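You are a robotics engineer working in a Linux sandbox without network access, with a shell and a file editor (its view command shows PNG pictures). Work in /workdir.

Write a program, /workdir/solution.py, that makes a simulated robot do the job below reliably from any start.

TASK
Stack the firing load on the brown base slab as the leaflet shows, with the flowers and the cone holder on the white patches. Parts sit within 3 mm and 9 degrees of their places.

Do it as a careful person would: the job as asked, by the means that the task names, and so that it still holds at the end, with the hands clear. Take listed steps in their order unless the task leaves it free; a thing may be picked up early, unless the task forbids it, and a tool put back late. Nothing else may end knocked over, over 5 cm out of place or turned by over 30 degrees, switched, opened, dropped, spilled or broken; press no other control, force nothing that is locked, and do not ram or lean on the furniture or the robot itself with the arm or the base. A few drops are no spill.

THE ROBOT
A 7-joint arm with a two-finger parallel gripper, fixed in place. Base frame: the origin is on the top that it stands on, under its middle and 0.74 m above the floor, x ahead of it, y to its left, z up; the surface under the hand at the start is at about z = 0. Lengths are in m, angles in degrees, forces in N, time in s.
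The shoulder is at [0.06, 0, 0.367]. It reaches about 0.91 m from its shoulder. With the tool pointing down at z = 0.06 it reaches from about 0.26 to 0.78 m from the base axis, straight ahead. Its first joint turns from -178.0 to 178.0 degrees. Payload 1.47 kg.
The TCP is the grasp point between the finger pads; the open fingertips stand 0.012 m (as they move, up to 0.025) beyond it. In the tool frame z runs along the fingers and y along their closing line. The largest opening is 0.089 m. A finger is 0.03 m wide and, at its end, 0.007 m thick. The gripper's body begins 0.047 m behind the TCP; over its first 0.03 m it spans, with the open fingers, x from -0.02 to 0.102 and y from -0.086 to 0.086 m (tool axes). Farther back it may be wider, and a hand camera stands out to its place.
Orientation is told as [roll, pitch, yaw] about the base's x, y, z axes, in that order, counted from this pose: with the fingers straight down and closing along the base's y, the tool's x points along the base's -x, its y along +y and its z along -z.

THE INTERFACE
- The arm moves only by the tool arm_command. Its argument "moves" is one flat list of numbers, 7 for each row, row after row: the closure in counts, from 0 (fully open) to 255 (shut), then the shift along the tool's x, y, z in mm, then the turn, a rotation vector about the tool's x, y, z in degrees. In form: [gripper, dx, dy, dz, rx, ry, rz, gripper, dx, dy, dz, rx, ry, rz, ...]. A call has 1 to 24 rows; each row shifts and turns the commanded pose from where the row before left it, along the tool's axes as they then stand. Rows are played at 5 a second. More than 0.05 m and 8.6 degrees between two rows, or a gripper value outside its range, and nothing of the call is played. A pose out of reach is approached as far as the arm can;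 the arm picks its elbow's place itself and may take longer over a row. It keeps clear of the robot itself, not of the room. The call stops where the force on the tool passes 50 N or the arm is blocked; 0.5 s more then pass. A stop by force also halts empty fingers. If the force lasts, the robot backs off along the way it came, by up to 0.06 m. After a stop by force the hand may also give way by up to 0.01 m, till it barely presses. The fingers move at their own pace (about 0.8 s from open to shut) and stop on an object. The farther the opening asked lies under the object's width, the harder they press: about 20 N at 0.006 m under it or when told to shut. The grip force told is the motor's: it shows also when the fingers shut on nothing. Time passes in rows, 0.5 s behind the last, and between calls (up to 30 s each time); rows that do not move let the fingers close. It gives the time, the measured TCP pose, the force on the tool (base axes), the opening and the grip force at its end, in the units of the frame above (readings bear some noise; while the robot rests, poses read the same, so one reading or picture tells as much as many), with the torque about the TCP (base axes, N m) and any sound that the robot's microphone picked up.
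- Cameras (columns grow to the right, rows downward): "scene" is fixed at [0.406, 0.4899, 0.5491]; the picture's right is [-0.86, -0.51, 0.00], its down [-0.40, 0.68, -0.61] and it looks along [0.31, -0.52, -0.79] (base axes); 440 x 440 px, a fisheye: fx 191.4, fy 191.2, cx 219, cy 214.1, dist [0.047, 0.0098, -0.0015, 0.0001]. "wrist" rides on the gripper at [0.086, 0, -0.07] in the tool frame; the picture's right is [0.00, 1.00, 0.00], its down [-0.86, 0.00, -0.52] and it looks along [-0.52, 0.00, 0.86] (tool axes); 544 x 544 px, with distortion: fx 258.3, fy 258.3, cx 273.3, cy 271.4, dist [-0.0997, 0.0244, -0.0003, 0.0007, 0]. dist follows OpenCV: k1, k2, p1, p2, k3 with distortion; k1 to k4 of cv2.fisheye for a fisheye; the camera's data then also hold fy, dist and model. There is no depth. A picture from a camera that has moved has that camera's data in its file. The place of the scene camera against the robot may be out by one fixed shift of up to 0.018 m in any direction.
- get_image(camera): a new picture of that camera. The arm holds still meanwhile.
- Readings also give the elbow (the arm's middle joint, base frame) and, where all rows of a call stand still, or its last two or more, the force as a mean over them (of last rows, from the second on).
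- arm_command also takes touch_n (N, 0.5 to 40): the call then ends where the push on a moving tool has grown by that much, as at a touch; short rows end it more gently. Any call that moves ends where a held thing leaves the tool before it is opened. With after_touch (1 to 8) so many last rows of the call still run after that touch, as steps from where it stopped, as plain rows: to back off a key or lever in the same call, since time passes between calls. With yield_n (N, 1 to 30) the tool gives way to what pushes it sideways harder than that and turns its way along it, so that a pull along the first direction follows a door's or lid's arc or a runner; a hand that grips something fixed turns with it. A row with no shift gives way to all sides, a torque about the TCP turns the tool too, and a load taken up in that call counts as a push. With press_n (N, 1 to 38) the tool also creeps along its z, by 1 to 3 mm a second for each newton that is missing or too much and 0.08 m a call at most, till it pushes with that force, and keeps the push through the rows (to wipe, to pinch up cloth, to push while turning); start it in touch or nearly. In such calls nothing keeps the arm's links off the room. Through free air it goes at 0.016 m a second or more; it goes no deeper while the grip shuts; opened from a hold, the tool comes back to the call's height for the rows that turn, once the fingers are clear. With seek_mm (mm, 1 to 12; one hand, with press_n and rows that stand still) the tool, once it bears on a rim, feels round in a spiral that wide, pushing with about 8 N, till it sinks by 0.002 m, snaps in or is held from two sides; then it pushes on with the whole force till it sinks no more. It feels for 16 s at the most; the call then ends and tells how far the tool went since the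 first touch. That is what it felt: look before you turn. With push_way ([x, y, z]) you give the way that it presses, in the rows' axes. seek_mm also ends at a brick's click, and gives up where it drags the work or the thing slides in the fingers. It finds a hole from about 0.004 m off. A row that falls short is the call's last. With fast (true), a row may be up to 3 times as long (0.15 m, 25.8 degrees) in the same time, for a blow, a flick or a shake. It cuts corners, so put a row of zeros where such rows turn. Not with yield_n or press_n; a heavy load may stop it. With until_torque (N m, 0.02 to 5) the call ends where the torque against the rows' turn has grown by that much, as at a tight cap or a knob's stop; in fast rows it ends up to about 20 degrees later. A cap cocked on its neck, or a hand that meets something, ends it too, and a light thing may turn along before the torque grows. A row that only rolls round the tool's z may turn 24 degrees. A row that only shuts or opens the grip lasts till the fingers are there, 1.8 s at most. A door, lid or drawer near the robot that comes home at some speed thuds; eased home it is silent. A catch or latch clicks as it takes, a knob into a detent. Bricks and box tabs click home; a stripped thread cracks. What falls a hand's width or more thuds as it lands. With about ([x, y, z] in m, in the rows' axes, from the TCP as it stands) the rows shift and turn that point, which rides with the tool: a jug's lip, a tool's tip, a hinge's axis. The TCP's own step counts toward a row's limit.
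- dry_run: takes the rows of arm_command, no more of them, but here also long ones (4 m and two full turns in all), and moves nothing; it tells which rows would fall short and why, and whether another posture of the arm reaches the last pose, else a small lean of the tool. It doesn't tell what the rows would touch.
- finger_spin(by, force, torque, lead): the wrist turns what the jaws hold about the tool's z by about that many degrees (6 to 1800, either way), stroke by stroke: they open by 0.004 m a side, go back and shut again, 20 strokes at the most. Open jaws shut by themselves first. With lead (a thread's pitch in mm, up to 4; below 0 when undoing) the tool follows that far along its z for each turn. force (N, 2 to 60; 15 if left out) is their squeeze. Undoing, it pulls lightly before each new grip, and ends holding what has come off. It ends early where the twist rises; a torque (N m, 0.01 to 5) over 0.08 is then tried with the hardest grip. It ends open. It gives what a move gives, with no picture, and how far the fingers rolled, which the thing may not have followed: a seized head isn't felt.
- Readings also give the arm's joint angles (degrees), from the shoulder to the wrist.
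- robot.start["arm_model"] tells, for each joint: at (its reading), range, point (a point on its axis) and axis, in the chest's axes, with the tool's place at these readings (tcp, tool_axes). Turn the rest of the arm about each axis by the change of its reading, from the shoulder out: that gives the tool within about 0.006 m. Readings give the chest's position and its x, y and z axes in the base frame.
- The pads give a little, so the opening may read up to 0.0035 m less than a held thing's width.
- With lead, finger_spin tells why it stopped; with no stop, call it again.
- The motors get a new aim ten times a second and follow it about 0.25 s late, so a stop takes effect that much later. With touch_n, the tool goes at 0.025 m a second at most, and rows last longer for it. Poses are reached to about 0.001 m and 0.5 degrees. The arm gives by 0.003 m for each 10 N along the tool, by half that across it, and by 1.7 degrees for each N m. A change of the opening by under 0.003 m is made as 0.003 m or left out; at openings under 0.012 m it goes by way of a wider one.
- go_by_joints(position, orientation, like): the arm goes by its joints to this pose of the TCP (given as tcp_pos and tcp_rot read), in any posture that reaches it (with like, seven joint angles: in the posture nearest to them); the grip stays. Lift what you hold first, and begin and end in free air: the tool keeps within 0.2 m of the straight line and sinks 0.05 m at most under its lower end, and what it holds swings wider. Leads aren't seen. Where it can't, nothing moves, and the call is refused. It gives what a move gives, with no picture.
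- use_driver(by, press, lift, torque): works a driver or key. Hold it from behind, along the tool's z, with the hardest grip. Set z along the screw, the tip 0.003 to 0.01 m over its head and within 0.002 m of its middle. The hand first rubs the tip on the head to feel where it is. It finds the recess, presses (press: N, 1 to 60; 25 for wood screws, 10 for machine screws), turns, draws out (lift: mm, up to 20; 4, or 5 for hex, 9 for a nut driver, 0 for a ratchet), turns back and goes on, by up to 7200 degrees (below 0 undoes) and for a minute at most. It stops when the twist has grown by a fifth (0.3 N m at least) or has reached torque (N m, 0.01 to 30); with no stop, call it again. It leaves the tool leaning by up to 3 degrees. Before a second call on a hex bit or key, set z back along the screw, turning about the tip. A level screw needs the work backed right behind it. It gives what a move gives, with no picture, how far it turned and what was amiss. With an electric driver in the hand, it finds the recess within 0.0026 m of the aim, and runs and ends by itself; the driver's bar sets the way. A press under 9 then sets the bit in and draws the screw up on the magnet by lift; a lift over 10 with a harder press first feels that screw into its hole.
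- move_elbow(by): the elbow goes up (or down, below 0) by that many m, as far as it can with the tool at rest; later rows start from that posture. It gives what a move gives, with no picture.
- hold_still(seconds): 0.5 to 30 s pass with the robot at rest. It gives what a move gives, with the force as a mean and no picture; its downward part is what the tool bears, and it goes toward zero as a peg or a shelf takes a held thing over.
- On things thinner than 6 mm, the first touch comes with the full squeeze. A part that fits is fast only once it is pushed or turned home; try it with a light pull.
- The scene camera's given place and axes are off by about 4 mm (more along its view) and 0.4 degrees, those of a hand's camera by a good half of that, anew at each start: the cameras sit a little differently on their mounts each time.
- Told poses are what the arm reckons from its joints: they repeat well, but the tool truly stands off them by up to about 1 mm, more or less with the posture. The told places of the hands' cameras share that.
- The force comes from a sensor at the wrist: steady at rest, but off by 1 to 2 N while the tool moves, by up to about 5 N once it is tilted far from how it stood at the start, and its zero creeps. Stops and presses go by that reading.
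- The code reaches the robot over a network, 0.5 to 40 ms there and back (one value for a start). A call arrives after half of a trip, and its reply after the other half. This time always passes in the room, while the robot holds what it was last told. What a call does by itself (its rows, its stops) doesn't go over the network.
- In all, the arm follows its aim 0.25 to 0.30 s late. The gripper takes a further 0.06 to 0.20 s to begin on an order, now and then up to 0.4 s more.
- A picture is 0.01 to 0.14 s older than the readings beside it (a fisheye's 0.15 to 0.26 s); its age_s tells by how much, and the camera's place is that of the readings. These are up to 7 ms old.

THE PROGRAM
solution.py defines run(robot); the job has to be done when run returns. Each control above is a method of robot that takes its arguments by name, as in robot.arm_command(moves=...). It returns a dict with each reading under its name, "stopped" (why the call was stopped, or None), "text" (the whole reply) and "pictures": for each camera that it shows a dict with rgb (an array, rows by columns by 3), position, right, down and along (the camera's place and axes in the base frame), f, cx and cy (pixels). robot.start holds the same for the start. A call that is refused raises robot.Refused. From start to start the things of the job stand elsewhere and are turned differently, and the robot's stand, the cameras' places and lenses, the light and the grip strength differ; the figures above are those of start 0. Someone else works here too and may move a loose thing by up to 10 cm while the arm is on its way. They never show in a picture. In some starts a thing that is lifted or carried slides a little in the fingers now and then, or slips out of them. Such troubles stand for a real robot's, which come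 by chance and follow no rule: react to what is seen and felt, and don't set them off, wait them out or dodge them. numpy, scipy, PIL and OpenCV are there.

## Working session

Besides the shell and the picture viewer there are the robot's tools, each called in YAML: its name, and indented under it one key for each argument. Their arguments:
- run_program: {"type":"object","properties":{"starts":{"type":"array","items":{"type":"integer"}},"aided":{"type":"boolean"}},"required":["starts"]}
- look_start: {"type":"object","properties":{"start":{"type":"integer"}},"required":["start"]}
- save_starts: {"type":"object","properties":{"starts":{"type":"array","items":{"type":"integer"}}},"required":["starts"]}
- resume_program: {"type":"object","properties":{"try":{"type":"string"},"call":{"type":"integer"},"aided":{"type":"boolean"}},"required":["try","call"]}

Start 0 reads:
clock: 0.0
tcp_pos: [0.4603, -0.0446, 0.3023]
tcp_rot: [-0.1, 0.1, 0.0]
ft_force: [0.0, 0.0, 0.0]
wrist_torque: [0.0, 0.0, 0.0]
width: 0.0887
finger_force: 0.1
joint angles: [-93.1, -50.6, 70.4, 129.1, 47.9, 78.5, 135.2]
elbow: [0.1209, 0.2119, 0.566]
chest position: [0.0001, 0.0001, 0.367]
chest axes: [[1.0, 0.0002, 0.0], [-0.0002, 1.0, 0.0], [0.0, 0.0, 1.0]]
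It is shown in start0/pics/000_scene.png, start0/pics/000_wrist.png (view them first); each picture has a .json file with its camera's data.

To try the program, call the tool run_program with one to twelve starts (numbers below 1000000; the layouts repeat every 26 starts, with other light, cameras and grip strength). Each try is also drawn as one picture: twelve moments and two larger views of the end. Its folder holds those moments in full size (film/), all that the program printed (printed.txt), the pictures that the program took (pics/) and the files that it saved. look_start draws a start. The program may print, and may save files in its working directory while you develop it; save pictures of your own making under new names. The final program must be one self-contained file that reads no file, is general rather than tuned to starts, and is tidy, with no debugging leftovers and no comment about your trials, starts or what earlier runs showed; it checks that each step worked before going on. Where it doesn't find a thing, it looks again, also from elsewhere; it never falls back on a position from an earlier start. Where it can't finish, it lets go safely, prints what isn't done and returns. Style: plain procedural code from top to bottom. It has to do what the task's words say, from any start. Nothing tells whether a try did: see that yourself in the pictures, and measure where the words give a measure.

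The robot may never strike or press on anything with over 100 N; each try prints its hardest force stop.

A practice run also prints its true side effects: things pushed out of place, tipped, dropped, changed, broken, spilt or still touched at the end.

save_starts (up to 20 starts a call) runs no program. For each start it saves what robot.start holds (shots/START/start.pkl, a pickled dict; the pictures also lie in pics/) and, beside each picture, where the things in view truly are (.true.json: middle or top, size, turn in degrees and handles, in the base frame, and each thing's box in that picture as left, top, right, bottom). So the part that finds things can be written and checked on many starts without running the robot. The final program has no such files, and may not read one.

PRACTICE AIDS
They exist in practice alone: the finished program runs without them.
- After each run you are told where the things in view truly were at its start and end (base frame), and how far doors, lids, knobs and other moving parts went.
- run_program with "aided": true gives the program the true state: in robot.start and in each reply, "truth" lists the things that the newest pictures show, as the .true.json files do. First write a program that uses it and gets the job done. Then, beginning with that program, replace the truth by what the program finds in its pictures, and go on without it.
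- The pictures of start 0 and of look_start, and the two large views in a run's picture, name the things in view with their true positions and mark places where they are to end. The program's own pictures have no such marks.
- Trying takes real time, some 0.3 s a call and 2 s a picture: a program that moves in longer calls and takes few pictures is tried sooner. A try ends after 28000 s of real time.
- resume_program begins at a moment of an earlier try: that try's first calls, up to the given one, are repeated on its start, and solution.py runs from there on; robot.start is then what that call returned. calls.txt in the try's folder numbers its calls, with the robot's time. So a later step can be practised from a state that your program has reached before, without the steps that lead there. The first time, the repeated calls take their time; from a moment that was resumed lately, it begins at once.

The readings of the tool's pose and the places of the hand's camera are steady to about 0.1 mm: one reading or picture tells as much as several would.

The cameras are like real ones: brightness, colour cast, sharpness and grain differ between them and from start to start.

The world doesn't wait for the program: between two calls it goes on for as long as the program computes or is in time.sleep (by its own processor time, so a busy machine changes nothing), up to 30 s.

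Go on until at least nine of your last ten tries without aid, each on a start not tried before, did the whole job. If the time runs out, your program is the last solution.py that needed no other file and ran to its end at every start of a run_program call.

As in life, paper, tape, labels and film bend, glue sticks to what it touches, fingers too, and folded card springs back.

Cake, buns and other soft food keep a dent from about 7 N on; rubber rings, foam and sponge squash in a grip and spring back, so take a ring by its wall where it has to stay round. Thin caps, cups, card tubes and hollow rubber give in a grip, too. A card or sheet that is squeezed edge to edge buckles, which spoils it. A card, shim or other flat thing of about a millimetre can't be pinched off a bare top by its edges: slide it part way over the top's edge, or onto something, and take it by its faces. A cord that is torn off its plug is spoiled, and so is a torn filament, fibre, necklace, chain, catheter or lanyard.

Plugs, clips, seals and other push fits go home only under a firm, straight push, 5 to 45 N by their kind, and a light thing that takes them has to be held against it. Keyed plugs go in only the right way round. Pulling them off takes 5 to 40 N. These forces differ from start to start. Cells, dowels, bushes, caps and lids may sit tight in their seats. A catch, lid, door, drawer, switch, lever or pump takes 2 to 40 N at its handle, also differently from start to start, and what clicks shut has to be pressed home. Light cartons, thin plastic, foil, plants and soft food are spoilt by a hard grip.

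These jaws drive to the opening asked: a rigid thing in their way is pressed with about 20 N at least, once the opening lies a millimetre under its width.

```bash
cd /workdir; ls -laR . | head -50; cat start0/pics/*.json; nproc; free -g; python3 -V
```

```text
.:
total 16
drwxr-xr-x  4 agent agent 4096 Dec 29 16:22 .
drwxr-xr-x 22 root  root  4096 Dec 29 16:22 ..
drwxr-xr-x  2 agent agent 4096 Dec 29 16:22 pics
drwxr-xr-x  3 agent agent 4096 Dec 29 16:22 start0

./pics:
total 8
drwxr-xr-x 2 agent agent 4096 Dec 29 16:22 .
drwxr-xr-x 4 agent agent 4096 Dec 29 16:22 ..

./start0:
total 12
drwxr-xr-x 3 agent agent 4096 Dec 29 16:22 .
drwxr-xr-x 4 agent agent 4096 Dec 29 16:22 ..
drwxr-xr-x 2 agent agent 4096 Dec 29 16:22 pics

./start0/pics:
total 768
drwxr-xr-x 2 agent agent   4096 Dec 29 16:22 .
drwxr-xr-x 3 agent agent   4096 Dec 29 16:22 ..
-rw-r--r-- 1 agent agent    273 Jan  1  1970 000_scene.json
-rw-r--r-- 1 agent agent 327022 Jan  1  1970 000_scene.png
-rw-r--r-- 1 agent agent    277 Jan  1  1970 000_wrist.json
-rw-r--r-- 1 agent agent 438890 Jan  1  1970 000_wrist.png
{"position": [0.406, 0.4899, 0.5491], "right": [-0.8614, -0.5079, 0.0], "down": [-0.4036, 0.6844, -0.6072], "along": [0.3084, -0.5231, -0.7945], "f": 191.4, "cx": 219.0, "cy": 214.1, "fy": 191.2, "dist": [0.047, 0.0098, -0.0015, 0.0001], "model": "fisheye", "age_s": 0.178}{"position": [0.3751, -0.0444, 0.3723], "right": [0.0008, 1.0, -0.0012], "down": [0.8564, -0.0002, 0.5163], "along": [0.5163, -0.0014, -0.8564], "f": 258.3, "cx": 273.3, "cy": 271.4, "fy": 258.3, "dist": [-0.0997, 0.0244, -0.0003, 0.0007, 0], "model": "radial", "age_s": 0.097}2
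               total        used        free      shared  buff/cache   available
Mem:               3           0           3           0           0           3
Swap:              0           0           0
Python 3.13.15
```

View /workdir/start0/pics/000_scene.png

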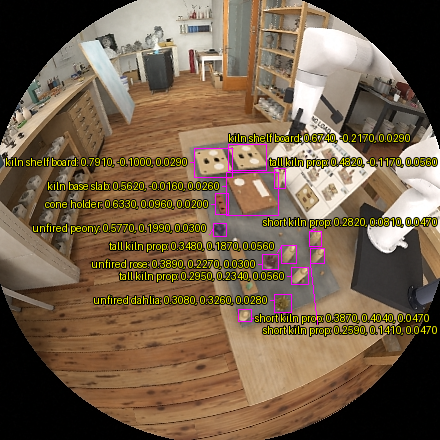

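View /workdir/start0/pics/000_wrist.png

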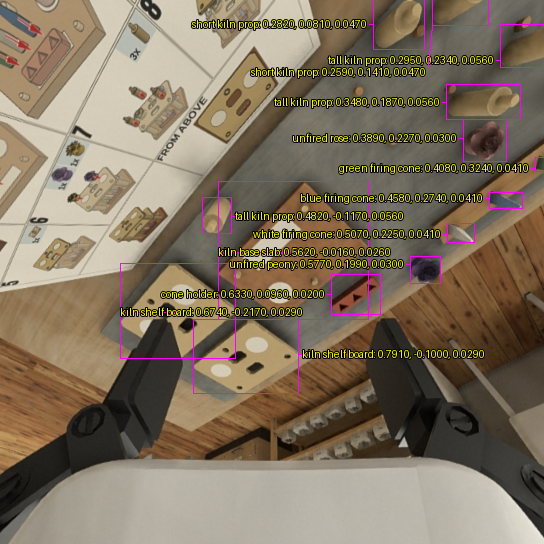

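save_starts:
  starts: [0,1,2,3,4,5,6,7,8,9,10,11,12,13,14,15,16,17,18,19]

```text
shots/0: start.pkl, pics/000_scene.true.json, pics/000_wrist.true.json
shots/1: start.pkl, pics/000_scene.true.json, pics/000_wrist.true.json
shots/2: start.pkl, pics/000_scene.true.json, pics/000_wrist.true.json
shots/3: start.pkl, pics/000_scene.true.json, pics/000_wrist.true.json
shots/4: start.pkl, pics/000_scene.true.json, pics/000_wrist.true.json
shots/5: start.pkl, pics/000_scene.true.json, pics/000_wrist.true.json
shots/6: start.pkl, pics/000_scene.true.json, pics/000_wrist.true.json
shots/7: start.pkl, pics/000_scene.true.json, pics/000_wrist.true.json
shots/8: start.pkl, pics/000_scene.true.json, pics/000_wrist.true.json
shots/9: start.pkl, pics/000_scene.true.json, pics/000_wrist.true.json
shots/10: start.pkl, pics/000_scene.true.json, pics/000_wrist.true.json
shots/11: start.pkl, pics/000_scene.true.json, pics/000_wrist.true.json
shots/12: start.pkl, pics/000_scene.true.json, pics/000_wrist.true.json
start 13: the simulator could not run this start; take another
shots/14: start.pkl, pics/000_scene.true.json, pics/000_wrist.true.json
shots/15: start.pkl, pics/000_scene.true.json, pics/000_wrist.true.json
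shots/16: start.pkl, pics/000_scene.true.json, pics/000_wrist.true.json
shots/17: start.pkl, pics/000_scene.true.json, pics/000_wrist.true.json
shots/18: start.pkl, pics/000_scene.true.json, pics/000_wrist.true.json
shots/19: start.pkl, pics/000_scene.true.json, pics/000_wrist.true.json
```

save_starts:
  starts: [20,21,22,23,24,25]

```text
shots/20: start.pkl, pics/000_scene.true.json, pics/000_wrist.true.json
shots/21: start.pkl, pics/000_scene.true.json, pics/000_wrist.true.json
shots/22: start.pkl, pics/000_scene.true.json, pics/000_wrist.true.json
shots/23: start.pkl, pics/000_scene.true.json, pics/000_wrist.true.json
shots/24: start.pkl, pics/000_scene.true.json, pics/000_wrist.true.json
shots/25: start.pkl, pics/000_scene.true.json, pics/000_wrist.true.json
```

look_start:
  start: 1

```text
clock: 0.0
tcp_pos: [0.4178, 0.1988, 0.3309]
tcp_rot: [0.0, 0.0, 0.0]
ft_force: [0.0, 0.0, 0.0]
wrist_torque: [0.0, 0.0, 0.0]
width: 0.0888
finger_force: 0.1
joint angles: [68.7, -14.5, -36.9, 128.3, -9.7, 63.7, -142.9]
elbow: [0.0771, -0.042, 0.661]
chest position: [-0.0, -0.0001, 0.367]
chest axes: [[1.0, 0.0, 0.0], [0.0, 1.0, 0.0], [0.0, 0.0, 1.0]]
pictures: runs/003_start1/pics/000_scene.png, runs/003_start1/pics/000_wrist.png
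```

```bash
cd /workdir; ls shots/0 shots/0/pics; python3 -c "
import json,pickle
for c in ['scene','wrist']:
    d=json.load(open(f'shots/0/pics/000_{c}.true.json'))
    if isinstance(d,list):
        for t in d: print(t)
    else:
        for k,v in d.items():
            if isinstance(v,list):
                print(k)
                for t in v: print('  ',t)
            else: print(k,v)
s=pickle.load(open('shots/0/start.pkl','rb'))
for k,v in s.items():
    if k!='pictures': print(k,v)
print({k:(v if k!='rgb' else v.shape) for k,v in s['pictures']['wrist'].items()})
"; python3 -c "
import cv2,scipy,numpy,PIL;print(cv2.__version__,scipy.__version__,numpy.__version__,PIL.__version__)"; pip list 2>/dev/null
```

```text
shots/0:
pics
start.pkl

shots/0/pics:
000_scene.json
000_scene.png
000_scene.true.json
000_wrist.json
000_wrist.png
000_wrist.true.json
time_s 0.0
things
   {'name': 'kiln base slab', 'centre': [0.562, -0.016, 0.026], 'size': [0.19, 0.14, 0.027], 'yaw': -43.0, 'tilt': 0, 'foot_top_z': [0.012, 0.039], 'box': [226, 172, 278, 215]}
   {'name': 'tall kiln prop', 'centre': [0.482, -0.117, 0.056], 'size': [0.025, 0.025, 0.088], 'yaw': -102.0, 'tilt': 0, 'foot_top_z': [0.012, 0.1], 'box': [274, 168, 285, 188]}
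   {'name': 'tall kiln prop', 'centre': [0.348, 0.187, 0.056], 'size': [0.025, 0.025, 0.088], 'yaw': 81.0, 'tilt': 0, 'foot_top_z': [0.012, 0.1], 'box': [281, 245, 296, 263]}
   {'name': 'tall kiln prop', 'centre': [0.295, 0.234, 0.056], 'size': [0.025, 0.025, 0.088], 'yaw': -99.0, 'tilt': 0, 'foot_top_z': [0.012, 0.1], 'box': [291, 267, 308, 284]}
   {'name': 'kiln shelf board', 'centre': [0.791, -0.1, 0.029], 'size': [0.18, 0.134, 0.009], 'yaw': 135.0, 'tilt': 0, 'foot_top_z': [0.024, 0.033], 'box': [194, 148, 232, 177]}
   {'name': 'short kiln prop', 'centre': [0.282, 0.081, 0.047], 'size': [0.025, 0.025, 0.07], 'yaw': -109.0, 'tilt': 0, 'foot_top_z': [0.012, 0.082], 'box': [309, 231, 321, 246]}
   {'name': 'short kiln prop', 'centre': [0.387, 0.404, 0.047], 'size': [0.025, 0.025, 0.07], 'yaw': -93.0, 'tilt': 0, 'foot_top_z': [0.012, 0.082], 'box': [238, 309, 251, 321]}
   {'name': 'short kiln prop', 'centre': [0.259, 0.141, 0.047], 'size': [0.025, 0.025, 0.07], 'yaw': -28.0, 'tilt': 0, 'foot_top_z': [0.012, 0.082], 'box': [310, 248, 324, 263]}
   {'name': 'kiln shelf board', 'centre': [0.674, -0.217, 0.029], 'size': [0.18, 0.134, 0.009], 'yaw': 135.0, 'tilt': 0, 'foot_top_z': [0.024, 0.033], 'box': [228, 144, 266, 170]}
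   {'name': 'unfired rose', 'centre': [0.389, 0.227, 0.03], 'size': [0.041, 0.045, 0.036], 'yaw': 135.0, 'tilt': 0, 'foot_top_z': [0.012, 0.048], 'box': [262, 254, 278, 269]}
   {'name': 'unfired dahlia', 'centre': [0.308, 0.326, 0.028], 'size': [0.048, 0.05, 0.031], 'yaw': 4.0, 'tilt': 0, 'foot_top_z': [0.012, 0.043], 'box': [274, 294, 291, 312]}
   {'name': 'unfired peony', 'centre': [0.577, 0.199, 0.03], 'size': [0.045, 0.044, 0.036], 'yaw': -107.0, 'tilt': 0, 'foot_top_z': [0.012, 0.048], 'box': [213, 223, 226, 236]}
   {'name': 'cone holder', 'centre': [0.633, 0.096, 0.02], 'size': [0.086, 0.026, 0.015], 'yaw': 135.0, 'tilt': 0, 'foot_top_z': [0.012, 0.027], 'box': [215, 193, 228, 214]}
   {'name': 'green firing cone', 'centre': [0.408, 0.324, 0.041], 'size': [0.016, 0.014, 0.058], 'yaw': 135.0, 'tilt': 0, 'foot_top_z': [0.012, 0.07]}
   {'name': 'white firing cone', 'centre': [0.507, 0.225, 0.041], 'size': [0.016, 0.014, 0.058], 'yaw': 135.0, 'tilt': 0, 'foot_top_z': [0.012, 0.07]}
   {'name': 'blue firing cone', 'centre': [0.458, 0.274, 0.041], 'size': [0.016, 0.014, 0.058], 'yaw': 135.0, 'tilt': 0, 'foot_top_z': [0.012, 0.07]}
time_s 0.0
things
   {'name': 'kiln base slab', 'centre': [0.562, -0.016, 0.026], 'size': [0.19, 0.14, 0.027], 'yaw': -43.0, 'tilt': 0, 'foot_top_z': [0.012, 0.039], 'box': [218, 181, 368, 319]}
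   {'name': 'tall kiln prop', 'centre': [0.482, -0.117, 0.056], 'size': [0.025, 0.025, 0.088], 'yaw': -102.0, 'tilt': 0, 'foot_top_z': [0.012, 0.1], 'box': [202, 197, 231, 233]}
   {'name': 'tall kiln prop', 'centre': [0.348, 0.187, 0.056], 'size': [0.025, 0.025, 0.088], 'yaw': 81.0, 'tilt': 0, 'foot_top_z': [0.012, 0.1], 'box': [446, 84, 520, 119]}
   {'name': 'tall kiln prop', 'centre': [0.295, 0.234, 0.056], 'size': [0.025, 0.025, 0.088], 'yaw': -99.0, 'tilt': 0, 'foot_top_z': [0.012, 0.1], 'box': [500, 24, 552, 67]}
   {'name': 'kiln shelf board', 'centre': [0.791, -0.1, 0.029], 'size': [0.18, 0.134, 0.009], 'yaw': 135.0, 'tilt': 0, 'foot_top_z': [0.024, 0.033], 'box': [193, 319, 298, 393]}
   {'name': 'short kiln prop', 'centre': [0.282, 0.081, 0.047], 'size': [0.025, 0.025, 0.07], 'yaw': -109.0, 'tilt': 0, 'foot_top_z': [0.012, 0.082], 'box': [373, -1, 424, 49]}
   {'name': 'short kiln prop', 'centre': [0.387, 0.404, 0.047], 'size': [0.025, 0.025, 0.07], 'yaw': -93.0, 'tilt': 0, 'foot_top_z': [0.012, 0.082]}
   {'name': 'short kiln prop', 'centre': [0.259, 0.141, 0.047], 'size': [0.025, 0.025, 0.07], 'yaw': -28.0, 'tilt': 0, 'foot_top_z': [0.012, 0.082], 'box': [432, -5, 488, 25]}
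   {'name': 'kiln shelf board', 'centre': [0.674, -0.217, 0.029], 'size': [0.18, 0.134, 0.009], 'yaw': 135.0, 'tilt': 0, 'foot_top_z': [0.024, 0.033], 'box': [120, 263, 235, 358]}
   {'name': 'unfired rose', 'centre': [0.389, 0.227, 0.03], 'size': [0.041, 0.045, 0.036], 'yaw': 135.0, 'tilt': 0, 'foot_top_z': [0.012, 0.048], 'box': [463, 119, 506, 161]}
   {'name': 'unfired dahlia', 'centre': [0.308, 0.326, 0.028], 'size': [0.048, 0.05, 0.031], 'yaw': 4.0, 'tilt': 0, 'foot_top_z': [0.012, 0.043]}
   {'name': 'unfired peony', 'centre': [0.577, 0.199, 0.03], 'size': [0.045, 0.044, 0.036], 'yaw': -107.0, 'tilt': 0, 'foot_top_z': [0.012, 0.048], 'box': [410, 256, 440, 283]}
   {'name': 'cone holder', 'centre': [0.633, 0.096, 0.02], 'size': [0.086, 0.026, 0.015], 'yaw': 135.0, 'tilt': 0, 'foot_top_z': [0.012, 0.027], 'box': [331, 274, 380, 314]}
   {'name': 'green firing cone', 'centre': [0.408, 0.324, 0.041], 'size': [0.016, 0.014, 0.058], 'yaw': 135.0, 'tilt': 0, 'foot_top_z': [0.012, 0.07], 'box': [535, 157, 551, 171]}
   {'name': 'white firing cone', 'centre': [0.507, 0.225, 0.041], 'size': [0.016, 0.014, 0.058], 'yaw': 135.0, 'tilt': 0, 'foot_top_z': [0.012, 0.07], 'box': [447, 223, 474, 242]}
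   {'name': 'blue firing cone', 'centre': [0.458, 0.274, 0.041], 'size': [0.016, 0.014, 0.058], 'yaw': 135.0, 'tilt': 0, 'foot_top_z': [0.012, 0.07], 'box': [489, 192, 522, 208]}
stopped None
text clock: 0.0
tcp_pos: [0.4603, -0.0446, 0.3023]
tcp_rot: [-0.1, 0.1, 0.0]
ft_force: [0.0, 0.0, 0.0]
wrist_torque: [0.0, 0.0, 0.0]
width: 0.0887
finger_force: 0.1
joint angles: [-93.1, -50.6, 70.4, 129.1, 47.9, 78.5, 135.2]
elbow: [0.1209, 0.2119, 0.566]
chest position: [0.0001, 0.0001, 0.367]
chest axes: [[1.0, 0.0002, 0.0], [-0.0002, 1.0, 0.0], [0.0, 0.0, 1.0]]
clock 0.0
tcp_pos [0.4603, -0.0446, 0.3023]
tcp_rot [-0.1, 0.1, 0.0]
ft_force [0.0, 0.0, 0.0]
wrist_torque [0.0, 0.0, 0.0]
width 0.0887
finger_force 0.1
joint angles [-93.1, -50.6, 70.4, 129.1, 47.9, 78.5, 135.2]
elbow [0.1209, 0.2119, 0.566]
chest position [0.0001, 0.0001, 0.367]
chest axes [[1.0, 0.0002, 0.0], [-0.0002, 1.0, 0.0], [0.0, 0.0, 1.0]]
arm_model {'at': [-93.07, -50.64, 70.4, 129.11, 47.91, 78.55, 135.21], 'range': [[-175.0, 175.0], [-116.0, 118.0], [-175.0, 175.0], [-3.0, 181.0], [-175.0, 175.0], [-95.0, 178.0], [-175.0, 175.0]], 'point': [[0.06, 0.0, 0.0], [0.06, 0.0, 0.0], [0.0721, 0.2262, 0.1858], [0.1209, 0.2124, 0.1995], [0.4069, 0.0093, 0.1822], [0.4069, 0.0093, 0.1822], [0.4607, -0.0443, 0.0852]], 'axis': [[0.0, 0.0, 1.0], [0.9986, -0.0536, 0.0], [0.0414, 0.7721, 0.6342], [0.3669, 0.5786, -0.7284], [0.695, -0.691, -0.1988], [0.7048, 0.7094, -0.0016], [-0.0013, -0.001, -1.0]], 'slides': [False, False, False, False, False, False, False], 'tcp': [0.4605, -0.0445, -0.0646], 'tool_axes': [[-1.0, 0.0005, 0.0013], [0.0005, 1.0, -0.001], [-0.0013, -0.001, -1.0]]}
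{'position': array([ 0.3751, -0.0444,  0.3723]), 'right': array([ 8.0e-04,  1.0e+00, -1.2e-03]), 'down': array([ 8.564e-01, -2.000e-04,  5.163e-01]), 'along': array([ 0.5163, -0.0014, -0.8564]), 'f': 258.3, 'cx': 273.3, 'cy': 271.4, 'fy': 258.3, 'dist': array([-0.0997,  0.0244, -0.0003,  0.0007,  0.    ]), 'model': 'radial', 'age_s': 0.097, 'rgb': (544, 544, 3)}
4.12.0 1.16.1 2.3.5 12.3.0
```

View /workdir/runs/003_start1/pics/000_scene.png

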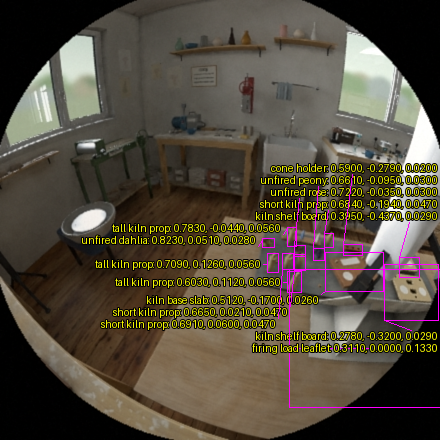

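View /workdir/runs/003_start1/pics/000_wrist.png

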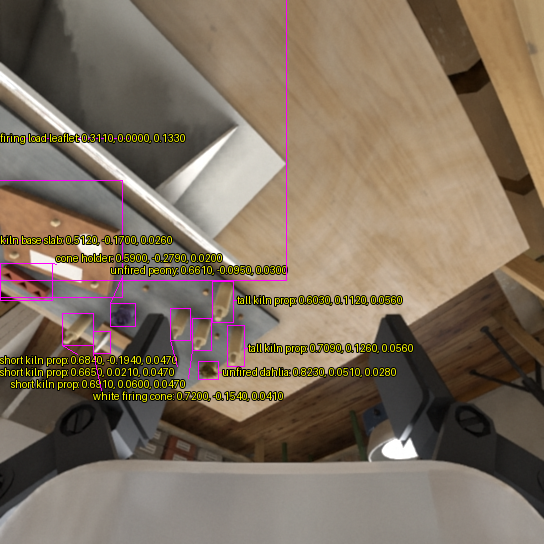

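```bash
cd /workdir; cat > /tmp/ov.py <<'E'
import json,pickle,glob,numpy as np,cv2
S=[s for s in range(26) if s!=13]
for s in S:
    st=pickle.load(open(f'shots/{s}/start.pkl','rb'))
    th={}
    for c in ['scene','wrist']:
        for t in json.load(open(f'shots/{s}/pics/000_{c}.true.json'))['things']:
            th[(t['name'],tuple(t['centre']))]=t
    print('==',s,st['tcp_pos'],st['tcp_rot'],st['joint angles'],'cam',st['pictures']['scene']['position'],st['pictures']['scene']['along'],st['pictures']['scene']['model'],st['pictures']['scene']['rgb'].shape,st['pictures']['scene']['f'],st['pictures']['wrist']['rgb'].shape,st['pictures']['wrist']['f'])
    slab=[t for t in th.values() if 'slab' in t['name']]
    for t in sorted(th.values(),key=lambda t:t['name']):
        extra=''
        if slab:
            a=np.radians(slab[0]['yaw']);d=np.array(t['centre'][:2])-slab[0]['centre'][:2]
            extra=np.round([d[0]*np.cos(a)+d[1]*np.sin(a),-d[0]*np.sin(a)+d[1]*np.cos(a)],3),(t['yaw']-slab[0]['yaw'])%360
        if s<4 or 'slab' in t['name'] or 'leaf' in t['name']: print('   ',t['name'],t['centre'],t['size'],t['yaw'],t['tilt'],t['foot_top_z'],extra)
for c in ['scene','wrist']:
  for k in range(3):
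    ims=[]
    for s in S[k*9:k*9+9]:
        st=pickle.load(open(f'shots/{s}/start.pkl','rb'))
        im=cv2.resize(st['pictures'][c]['rgb'][...,::-1],(544,544)).copy()
        cv2.putText(im,str(s),(5,30),0,1,(0,255,255),2); ims.append(im)
    while len(ims)<9: ims.append(ims[0]*0)
    cv2.imwrite(f'/tmp/ov_{c}{k}.png',np.vstack([np.hstack(ims[i*3:i*3+3]) for i in range(3)]))
E
python3 /tmp/ov.py
```

```text
== 0 [0.4603, -0.0446, 0.3023] [-0.1, 0.1, 0.0] [-93.1, -50.6, 70.4, 129.1, 47.9, 78.5, 135.2] cam [0.406  0.4899 0.5491] [ 0.3084 -0.5231 -0.7945] fisheye (440, 440, 3) 191.4 (544, 544, 3) 258.3
    blue firing cone [0.458, 0.274, 0.041] [0.016, 0.014, 0.058] 135.0 0 [0.012, 0.07] (array([-0.274,  0.141]), 178.0)
    cone holder [0.633, 0.096, 0.02] [0.086, 0.026, 0.015] 135.0 0 [0.012, 0.027] (array([-0.024,  0.13 ]), 178.0)
    green firing cone [0.408, 0.324, 0.041] [0.016, 0.014, 0.058] 135.0 0 [0.012, 0.07] (array([-0.345,  0.144]), 178.0)
    kiln base slab [0.562, -0.016, 0.026] [0.19, 0.14, 0.027] -43.0 0 [0.012, 0.039] (array([0., 0.]), 0.0)
    kiln shelf board [0.791, -0.1, 0.029] [0.18, 0.134, 0.009] 135.0 0 [0.024, 0.033] (array([0.225, 0.095]), 178.0)
    kiln shelf board [0.674, -0.217, 0.029] [0.18, 0.134, 0.009] 135.0 0 [0.024, 0.033] (array([ 0.219, -0.071]), 178.0)
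    short kiln prop [0.282, 0.081, 0.047] [0.025, 0.025, 0.07] -109.0 0 [0.012, 0.082] (array([-0.271, -0.12 ]), 294.0)
    short kiln prop [0.387, 0.404, 0.047] [0.025, 0.025, 0.07] -93.0 0 [0.012, 0.082] (array([-0.414,  0.188]), 310.0)
    short kiln prop [0.259, 0.141, 0.047] [0.025, 0.025, 0.07] -28.0 0 [0.012, 0.082] (array([-0.329, -0.092]), 15.0)
    tall kiln prop [0.482, -0.117, 0.056] [0.025, 0.025, 0.088] -102.0 0 [0.012, 0.1] (array([ 0.01 , -0.128]), 301.0)
    tall kiln prop [0.348, 0.187, 0.056] [0.025, 0.025, 0.088] 81.0 0 [0.012, 0.1] (array([-0.295,  0.003]), 124.0)
    tall kiln prop [0.295, 0.234, 0.056] [0.025, 0.025, 0.088] -99.0 0 [0.012, 0.1] (array([-0.366,  0.001]), 304.0)
    unfired dahlia [0.308, 0.326, 0.028] [0.048, 0.05, 0.031] 4.0 0 [0.012, 0.043] (array([-0.419,  0.077]), 47.0)
    unfired peony [0.577, 0.199, 0.03] [0.045, 0.044, 0.036] -107.0 0 [0.012, 0.048] (array([-0.136,  0.167]), 296.0)
    unfired rose [0.389, 0.227, 0.03] [0.041, 0.045, 0.036] 135.0 0 [0.012, 0.048] (array([-0.292,  0.06 ]), 178.0)
    white firing cone [0.507, 0.225, 0.041] [0.016, 0.014, 0.058] 135.0 0 [0.012, 0.07] (array([-0.205,  0.139]), 178.0)
== 1 [0.4178, 0.1988, 0.3309] [0.0, 0.0, 0.0] [68.7, -14.5, -36.9, 128.3, -9.7, 63.7, -142.9] cam [0.4143 0.4929 0.5537] [ 0.7402 -0.3733 -0.5592] fisheye (440, 440, 3) 191.4 (544, 544, 3) 258.3
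    cone holder [0.59, -0.279, 0.02] [0.086, 0.026, 0.015] 45.0 0 [0.012, 0.027] (array([-0.066, -0.117]), 340.0)
    firing load leaflet [0.311, 0.0, 0.133] [0.42, 0.193, 0.265] 45.0 0 [0.0, 0.265] (array([0.069, 0.254]), 340.0)
    kiln base slab [0.512, -0.17, 0.026] [0.19, 0.14, 0.027] 65.0 0 [0.012, 0.039] (array([0., 0.]), 0.0)
    kiln shelf board [0.395, -0.437, 0.029] [0.18, 0.134, 0.009] 45.0 0 [0.024, 0.033] (array([-0.291, -0.007]), 340.0)
    kiln shelf board [0.278, -0.32, 0.029] [0.18, 0.134, 0.009] 45.0 0 [0.024, 0.033] (array([-0.235,  0.149]), 340.0)
    short kiln prop [0.684, -0.194, 0.047] [0.025, 0.025, 0.07] -35.0 0 [0.012, 0.082] (array([ 0.051, -0.166]), 260.0)
    short kiln prop [0.665, 0.021, 0.047] [0.025, 0.025, 0.07] 45.0 0 [0.012, 0.082] (array([ 0.238, -0.058]), 340.0)
    short kiln prop [0.691, 0.06, 0.047] [0.025, 0.025, 0.07] -159.0 0 [0.012, 0.082] (array([ 0.284, -0.065]), 136.0)
    tall kiln prop [0.603, 0.112, 0.056] [0.025, 0.025, 0.088] 15.0 0 [0.012, 0.1] (array([0.294, 0.037]), 310.0)
    tall kiln prop [0.783, -0.044, 0.056] [0.025, 0.025, 0.088] 140.0 0 [0.012, 0.1] (array([ 0.229, -0.192]), 75.0)
    tall kiln prop [0.709, 0.126, 0.056] [0.025, 0.025, 0.088] -143.0 0 [0.012, 0.1] (array([ 0.352, -0.053]), 152.0)
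    unfired dahlia [0.823, 0.051, 0.028] [0.048, 0.05, 0.031] -90.0 0 [0.012, 0.043] (array([ 0.332, -0.188]), 205.0)
    unfired peony [0.661, -0.095, 0.03] [0.045, 0.044, 0.036] 45.0 0 [0.012, 0.048] (array([ 0.131, -0.103]), 340.0)
    unfired rose [0.722, -0.035, 0.03] [0.041, 0.045, 0.036] 45.0 0 [0.012, 0.048] (array([ 0.211, -0.133]), 340.0)
    white firing cone [0.72, -0.154, 0.041] [0.016, 0.014, 0.058] 45.0 0 [0.012, 0.07] (array([ 0.102, -0.182]), 340.0)
== 2 [0.4153, -0.2047, 0.3394] [0.0, 0.0, 0.0] [-47.4, -12.3, 16.3, 127.4, 3.8, 64.4, 146.9] cam [0.0566 0.5    0.7063] [ 0.3426 -0.0034 -0.9395] fisheye (440, 440, 3) 191.4 (544, 544, 3) 258.3
    blue firing cone [0.526, 0.205, 0.041] [0.016, 0.014, 0.058] 135.0 0 [0.012, 0.07] (array([ 0.253, -0.159]), 353.0)
    cone holder [0.643, 0.088, 0.02] [0.086, 0.026, 0.015] 159.0 0 [0.012, 0.027] (array([ 0.089, -0.138]), 17.0)
    green firing cone [0.477, 0.255, 0.041] [0.016, 0.014, 0.058] 135.0 0 [0.012, 0.07] (array([ 0.323, -0.168]), 353.0)
    kiln base slab [0.628, -0.076, 0.026] [0.19, 0.14, 0.027] 142.0 0 [0.012, 0.039] (array([ 0., -0.]), 0.0)
    kiln shelf board [0.855, -0.172, 0.029] [0.18, 0.134, 0.009] 135.0 0 [0.024, 0.033] (array([-0.238, -0.064]), 353.0)
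    kiln shelf board [0.738, -0.288, 0.029] [0.18, 0.134, 0.009] 135.0 0 [0.024, 0.033] (array([-0.217,  0.099]), 353.0)
    short kiln prop [0.263, -0.002, 0.013] [0.025, 0.025, 0.07] -50.0 90 [-0.003, 0.029] (array([0.333, 0.166]), 168.0)
    short kiln prop [0.348, 0.089, 0.047] [0.025, 0.025, 0.07] -2.0 0 [0.012, 0.082] (array([0.322, 0.042]), 216.0)
    short kiln prop [0.389, 0.144, 0.047] [0.025, 0.025, 0.07] -120.0 0 [0.012, 0.082] (array([ 0.324, -0.026]), 98.0)
    tall kiln prop [0.509, -0.128, 0.056] [0.025, 0.025, 0.088] 27.0 0 [0.012, 0.1] (array([0.062, 0.114]), 245.0)
    tall kiln prop [0.441, 0.303, 0.056] [0.025, 0.025, 0.088] 140.0 0 [0.012, 0.1] (array([ 0.381, -0.184]), 358.0)
    tall kiln prop [0.293, 0.175, 0.056] [0.025, 0.025, 0.088] -116.0 0 [0.012, 0.1] (array([0.419, 0.008]), 102.0)
    unfired dahlia [0.381, 0.223, 0.028] [0.048, 0.05, 0.031] -80.0 0 [0.012, 0.043] (array([ 0.379, -0.084]), 138.0)
    unfired peony [0.516, 0.133, 0.03] [0.045, 0.044, 0.036] -131.0 0 [0.012, 0.048] (array([ 0.217, -0.096]), 87.0)
    unfired rose [0.442, 0.174, 0.03] [0.041, 0.045, 0.036] -135.0 0 [0.012, 0.048] (array([ 0.3  , -0.082]), 83.0)
    white firing cone [0.575, 0.155, 0.041] [0.016, 0.014, 0.058] 135.0 0 [0.012, 0.07] (array([ 0.184, -0.149]), 353.0)
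== 3 [0.4585, 0.0639, 0.3079] [0.0, 0.0, 0.0] [88.1, -37.4, -68.2, 130.0, -36.8, 70.3, -141.0] cam [ 0.4065 -0.4985  0.7064] [ 0.3417  0.0778 -0.9366] fisheye (440, 440, 3) 191.4 (544, 544, 3) 258.3
    blue firing cone [0.529, 0.204, 0.041] [0.016, 0.014, 0.058] 135.0 0 [0.012, 0.07] (array([ 0.25 , -0.133]), 0.0)
    cone holder [0.69, 0.043, 0.02] [0.086, 0.026, 0.015] -158.0 0 [0.012, 0.027] (array([ 0.023, -0.133]), 67.0)
    green firing cone [0.479, 0.253, 0.041] [0.016, 0.014, 0.058] 135.0 0 [0.012, 0.07] (array([ 0.32 , -0.132]), 0.0)
    kiln base slab [0.612, -0.067, 0.026] [0.19, 0.14, 0.027] 135.0 0 [0.012, 0.039] (array([ 0., -0.]), 0.0)
    kiln shelf board [0.861, -0.171, 0.029] [0.18, 0.134, 0.009] 135.0 0 [0.024, 0.033] (array([-0.25 , -0.103]), 0.0)
    kiln shelf board [0.745, -0.288, 0.029] [0.18, 0.134, 0.009] 135.0 0 [0.024, 0.033] (array([-0.25 ,  0.062]), 0.0)
    short kiln prop [0.564, -0.209, 0.047] [0.025, 0.025, 0.07] 122.0 0 [0.012, 0.082] (array([-0.066,  0.134]), 347.0)
    short kiln prop [0.431, 0.126, 0.047] [0.025, 0.025, 0.07] -163.0 0 [0.012, 0.082] (array([ 0.264, -0.008]), 62.0)
    short kiln prop [0.37, 0.149, 0.047] [0.025, 0.025, 0.07] 160.0 0 [0.012, 0.082] (array([0.324, 0.018]), 25.0)
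    tall kiln prop [0.644, -0.215, 0.056] [0.025, 0.025, 0.088] 89.0 0 [0.012, 0.1] (array([-0.127,  0.082]), 314.0)
    tall kiln prop [0.35, 0.046, 0.056] [0.025, 0.025, 0.088] 135.0 0 [0.012, 0.1] (array([0.265, 0.105]), 0.0)
    tall kiln prop [0.322, 0.099, 0.056] [0.025, 0.025, 0.088] 94.0 0 [0.012, 0.1] (array([0.322, 0.088]), 319.0)
    unfired dahlia [0.476, 0.18, 0.028] [0.048, 0.05, 0.031] -39.0 0 [0.012, 0.043] (array([ 0.271, -0.078]), 186.0)
    unfired peony [0.259, 0.219, 0.021] [0.045, 0.044, 0.036] 93.0 69 [-0.01, 0.052] (array([0.452, 0.047]), 318.0)
    unfired rose [0.454, 0.318, 0.03] [0.041, 0.045, 0.036] 139.0 0 [0.012, 0.048] (array([ 0.384, -0.161]), 4.0)
    white firing cone [0.578, 0.154, 0.041] [0.016, 0.014, 0.058] 135.0 0 [0.012, 0.07] (array([ 0.18 , -0.132]), 0.0)
== 4 [0.5092, -0.1605, 0.2732] [0.1, 0.0, 0.0] [2.6, 5.2, -22.7, 120.5, 2.5, 54.8, 158.4] cam [ 0.4115 -0.6394  0.5532] [ 0.596   0.5514 -0.5837] fisheye (440, 440, 3) 191.4 (544, 544, 3) 258.3
    kiln base slab [0.448, -0.341, 0.026] [0.19, 0.14, 0.027] 91.0 0 [0.012, 0.039] (array([ 0., -0.]), 0.0)
== 5 [0.4583, 0.0641, 0.2877] [0.0, 0.0, 0.0] [87.1, -33.8, -70.0, 132.3, -35.1, 65.2, -142.9] cam [ 0.3984 -0.6308  0.7237] [-0.0876  0.9955 -0.0363] fisheye (440, 440, 3) 191.4 (544, 544, 3) 258.3
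    kiln base slab [0.54, 0.008, 0.026] [0.19, 0.14, 0.027] 134.0 0 [0.012, 0.039] (array([ 0., -0.]), 0.0)
== 6 [0.4705, 0.0027, 0.3185] [0.0, 0.0, 0.0] [-92.6, 48.0, 110.2, 126.4, -45.3, 79.1, -142.9] cam [ 0.4033 -0.4811  0.5644] [0.1693 0.9856 0.0046] fisheye (440, 440, 3) 191.4 (544, 544, 3) 258.3
    kiln base slab [0.593, -0.042, 0.026] [0.19, 0.14, 0.027] -58.0 0 [0.012, 0.039] (array([0., 0.]), 0.0)
== 7 [0.2556, 0.2497, 0.2924] [0.1, 0.0, 0.1] [45.2, -28.4, 6.3, 149.4, 3.5, 58.9, -131.2] cam [0.4005 0.4883 0.5492] [ 0.0219 -0.6095 -0.7925] fisheye (440, 440, 3) 191.4 (544, 544, 3) 258.3
    kiln base slab [0.61, -0.065, 0.026] [0.19, 0.14, 0.027] 135.0 0 [0.012, 0.039] (array([ 0., -0.]), 0.0)
== 8 [0.3046, 0.2924, 0.2787] [0.0, 0.0, 0.0] [43.3, -13.6, 6.6, 139.5, 1.9, 54.0, -131.4] cam [0.2284 0.649  0.7071] [ 0.4389 -0.0509 -0.8971] fisheye (440, 440, 3) 191.4 (544, 544, 3) 258.3
    kiln base slab [0.48, 0.385, 0.026] [0.19, 0.14, 0.027] 180.0 0 [0.012, 0.039] (array([ 0., -0.]), 0.0)
== 9 [0.2928, -0.4252, 0.2768] [-0.1, 0.0, 0.1] [-58.5, 5.9, -2.8, 118.5, 0.3, 55.5, 118.4] cam [0.2119 0.4901 0.71  ] [-0.4166 -0.5153 -0.7489] fisheye (440, 440, 3) 191.4 (544, 544, 3) 258.3
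    kiln base slab [0.43, -0.421, 0.026] [0.19, 0.14, 0.027] 90.0 0 [0.012, 0.039] (array([0., 0.]), 0.0)
== 10 [0.455, -0.0853, 0.3332] [0.0, 0.0, 0.1] [-100.9, -53.8, 66.9, 125.2, 48.1, 85.3, 127.9] cam [ 0.3941 -0.482   0.561 ] [-0.3067  0.9348 -0.1791] fisheye (440, 440, 3) 191.4 (544, 544, 3) 258.3
    kiln base slab [0.612, -0.067, 0.026] [0.19, 0.14, 0.027] 135.0 0 [0.012, 0.039] (array([ 0., -0.]), 0.0)
== 11 [0.0397, 0.5325, 0.304] [0.0, 0.0, 0.0] [87.0, 13.1, 5.7, 104.5, -1.5, 62.5, -86.8] cam [0.3839 0.6433 0.5562] [-0.8368 -0.3452 -0.4249] fisheye (440, 440, 3) 191.4 (544, 544, 3) 258.3
    kiln base slab [0.458, 0.45, 0.026] [0.19, 0.14, 0.027] -176.0 0 [0.012, 0.039] (array([-0.,  0.]), 0.0)
== 12 [0.3552, 0.2623, 0.2881] [0.0, 0.0, 0.0] [36.7, -11.6, 4.7, 136.0, 1.1, 55.6, -139.3] cam [ 0.3977 -0.4814  0.5603] [-0.117   0.97   -0.2129] fisheye (440, 440, 3) 191.4 (544, 544, 3) 258.3
    kiln base slab [0.543, 0.004, 0.026] [0.19, 0.14, 0.027] 136.0 0 [0.012, 0.039] (array([ 0., -0.]), 0.0)
== 14 [0.4216, -0.1118, 0.3449] [-0.1, 0.2, 0.0] [-43.7, -19.8, 23.9, 132.1, 8.4, 66.6, 155.5] cam [0.3941 0.6397 0.7092] [-0.3094 -0.5327 -0.7877] fisheye (440, 440, 3) 191.4 (544, 544, 3) 258.3
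    kiln base slab [0.436, -0.438, 0.026] [0.19, 0.14, 0.027] 89.0 0 [0.012, 0.039] (array([0., 0.]), 0.0)
== 15 [0.41, 0.2161, 0.3602] [0.1, -0.1, 0.0] [50.9, -13.1, -17.7, 124.6, -4.2, 67.8, -144.8] cam [0.0619 0.5007 0.7093] [ 0.615   0.0374 -0.7877] fisheye (440, 440, 3) 191.4 (544, 544, 3) 258.3
    firing load leaflet [0.43, 0.17, 0.133] [0.42, 0.193, 0.265] 180.0 0 [0.0, 0.265] (array([-0.   ,  0.265]), 0.0)
    kiln base slab [0.43, 0.435, 0.026] [0.19, 0.14, 0.027] 180.0 0 [0.012, 0.039] (array([ 0., -0.]), 0.0)
== 16 [0.0835, 0.356, 0.2935] [0.1, -0.1, 0.0] [79.6, -19.9, 6.3, 142.5, 2.5, 57.1, -95.8] cam [0.3997 0.6392 0.5485] [-0.0172 -0.5637 -0.8258] fisheye (440, 440, 3) 191.4 (544, 544, 3) 258.3
    kiln base slab [0.429, 0.432, 0.026] [0.19, 0.14, 0.027] 179.0 0 [0.012, 0.039] (array([ 0., -0.]), 0.0)
== 17 [0.4627, 0.0088, 0.2929] [0.0, 0.0, 0.0] [73.9, -28.3, -66.2, 132.5, -29.2, 63.0, -155.3] cam [0.3941 0.6459 0.7066] [-0.3071 -0.2142 -0.9273] fisheye (440, 440, 3) 191.4 (544, 544, 3) 258.3
    kiln base slab [0.612, -0.067, 0.026] [0.19, 0.14, 0.027] 135.0 0 [0.012, 0.039] (array([ 0., -0.]), 0.0)
== 18 [0.4415, -0.1404, 0.304] [-0.1, -0.1, 0.2] [-108.7, -52.9, 70.6, 128.1, 49.7, 80.4, 119.9] cam [0.4111 0.6433 0.5501] [ 0.5768 -0.3486 -0.7388] fisheye (440, 440, 3) 191.4 (544, 544, 3) 258.3
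    kiln base slab [0.612, -0.067, 0.026] [0.19, 0.14, 0.027] 135.0 0 [0.012, 0.039] (array([ 0., -0.]), 0.0)
== 19 [0.4396, 0.0709, 0.3145] [0.0, -0.1, 0.0] [85.9, -40.6, -63.6, 132.4, -37.7, 72.5, -137.9] cam [0.4061 0.482  0.5611] [ 0.3155 -0.9336 -0.1696] fisheye (440, 440, 3) 191.4 (544, 544, 3) 258.3
    kiln base slab [0.625, -0.08, 0.026] [0.19, 0.14, 0.027] 156.0 0 [0.012, 0.039] (array([ 0., -0.]), 0.0)
== 20 [0.2614, 0.3101, 0.2592] [-0.1, 0.0, 0.0] [49.3, -14.1, 7.6, 143.4, 2.4, 50.6, -124.8] cam [ 0.3973 -0.4898  0.7083] [-0.1395  0.5326 -0.8348] fisheye (440, 440, 3) 191.4 (544, 544, 3) 258.3
    kiln base slab [0.612, -0.067, 0.026] [0.19, 0.14, 0.027] 135.0 0 [0.012, 0.039] (array([ 0., -0.]), 0.0)
== 21 [0.474, 0.2463, 0.2981] [0.0, 0.0, 0.1] [12.3, 4.1, 18.9, 117.2, -1.6, 58.8, -148.2] cam [ 0.3949 -0.4816  0.5619] [-0.2635  0.9559 -0.1298] fisheye (440, 440, 3) 191.4 (544, 544, 3) 258.3
    kiln base slab [0.605, -0.061, 0.026] [0.19, 0.14, 0.027] 136.0 0 [0.012, 0.039] (array([ 0., -0.]), 0.0)
== 22 [0.3325, 0.2431, 0.2643] [0.0, 0.0, 0.0] [41.6, -15.4, 0.2, 143.9, 0.1, 51.6, -138.3] cam [0.0501 0.6473 0.7054] [ 0.0029 -0.136  -0.9907] fisheye (440, 440, 3) 191.4 (544, 544, 3) 258.3
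    kiln base slab [0.541, 0.004, 0.026] [0.19, 0.14, 0.027] 135.0 0 [0.012, 0.039] (array([ 0., -0.]), 0.0)
== 23 [0.4341, -0.1614, 0.2991] [0.0, 0.0, 0.0] [-46.8, -10.9, 22.4, 132.5, 4.9, 57.6, 152.7] cam [0.2164 0.4865 0.5512] [-0.19   -0.7012 -0.6872] fisheye (440, 440, 3) 191.4 (544, 544, 3) 258.3
    kiln base slab [0.703, -0.069, 0.026] [0.19, 0.14, 0.027] -139.0 0 [0.012, 0.039] (array([-0.,  0.]), 0.0)
== 24 [0.3989, -0.2471, 0.3408] [0.0, 0.0, 0.0] [-30.6, -10.1, -5.2, 125.5, -1.0, 64.5, 144.7] cam [0.0467 0.6331 0.7157] [-0.1733 -0.8763 -0.4494] fisheye (440, 440, 3) 191.4 (544, 544, 3) 258.3
    kiln base slab [0.612, -0.067, 0.026] [0.19, 0.14, 0.027] 135.0 0 [0.012, 0.039] (array([ 0., -0.]), 0.0)
== 25 [0.5336, 0.0078, 0.3074] [0.1, 0.0, 0.0] [-78.2, 40.0, 94.7, 115.2, -41.8, 73.8, -148.2] cam [0.2266 0.5    0.7063] [ 0.3426 -0.0015 -0.9395] fisheye (440, 440, 3) 191.4 (544, 544, 3) 258.3
    kiln base slab [0.504, -0.199, 0.026] [0.19, 0.14, 0.027] 46.0 0 [0.012, 0.039] (array([0., 0.]), 0.0)
```

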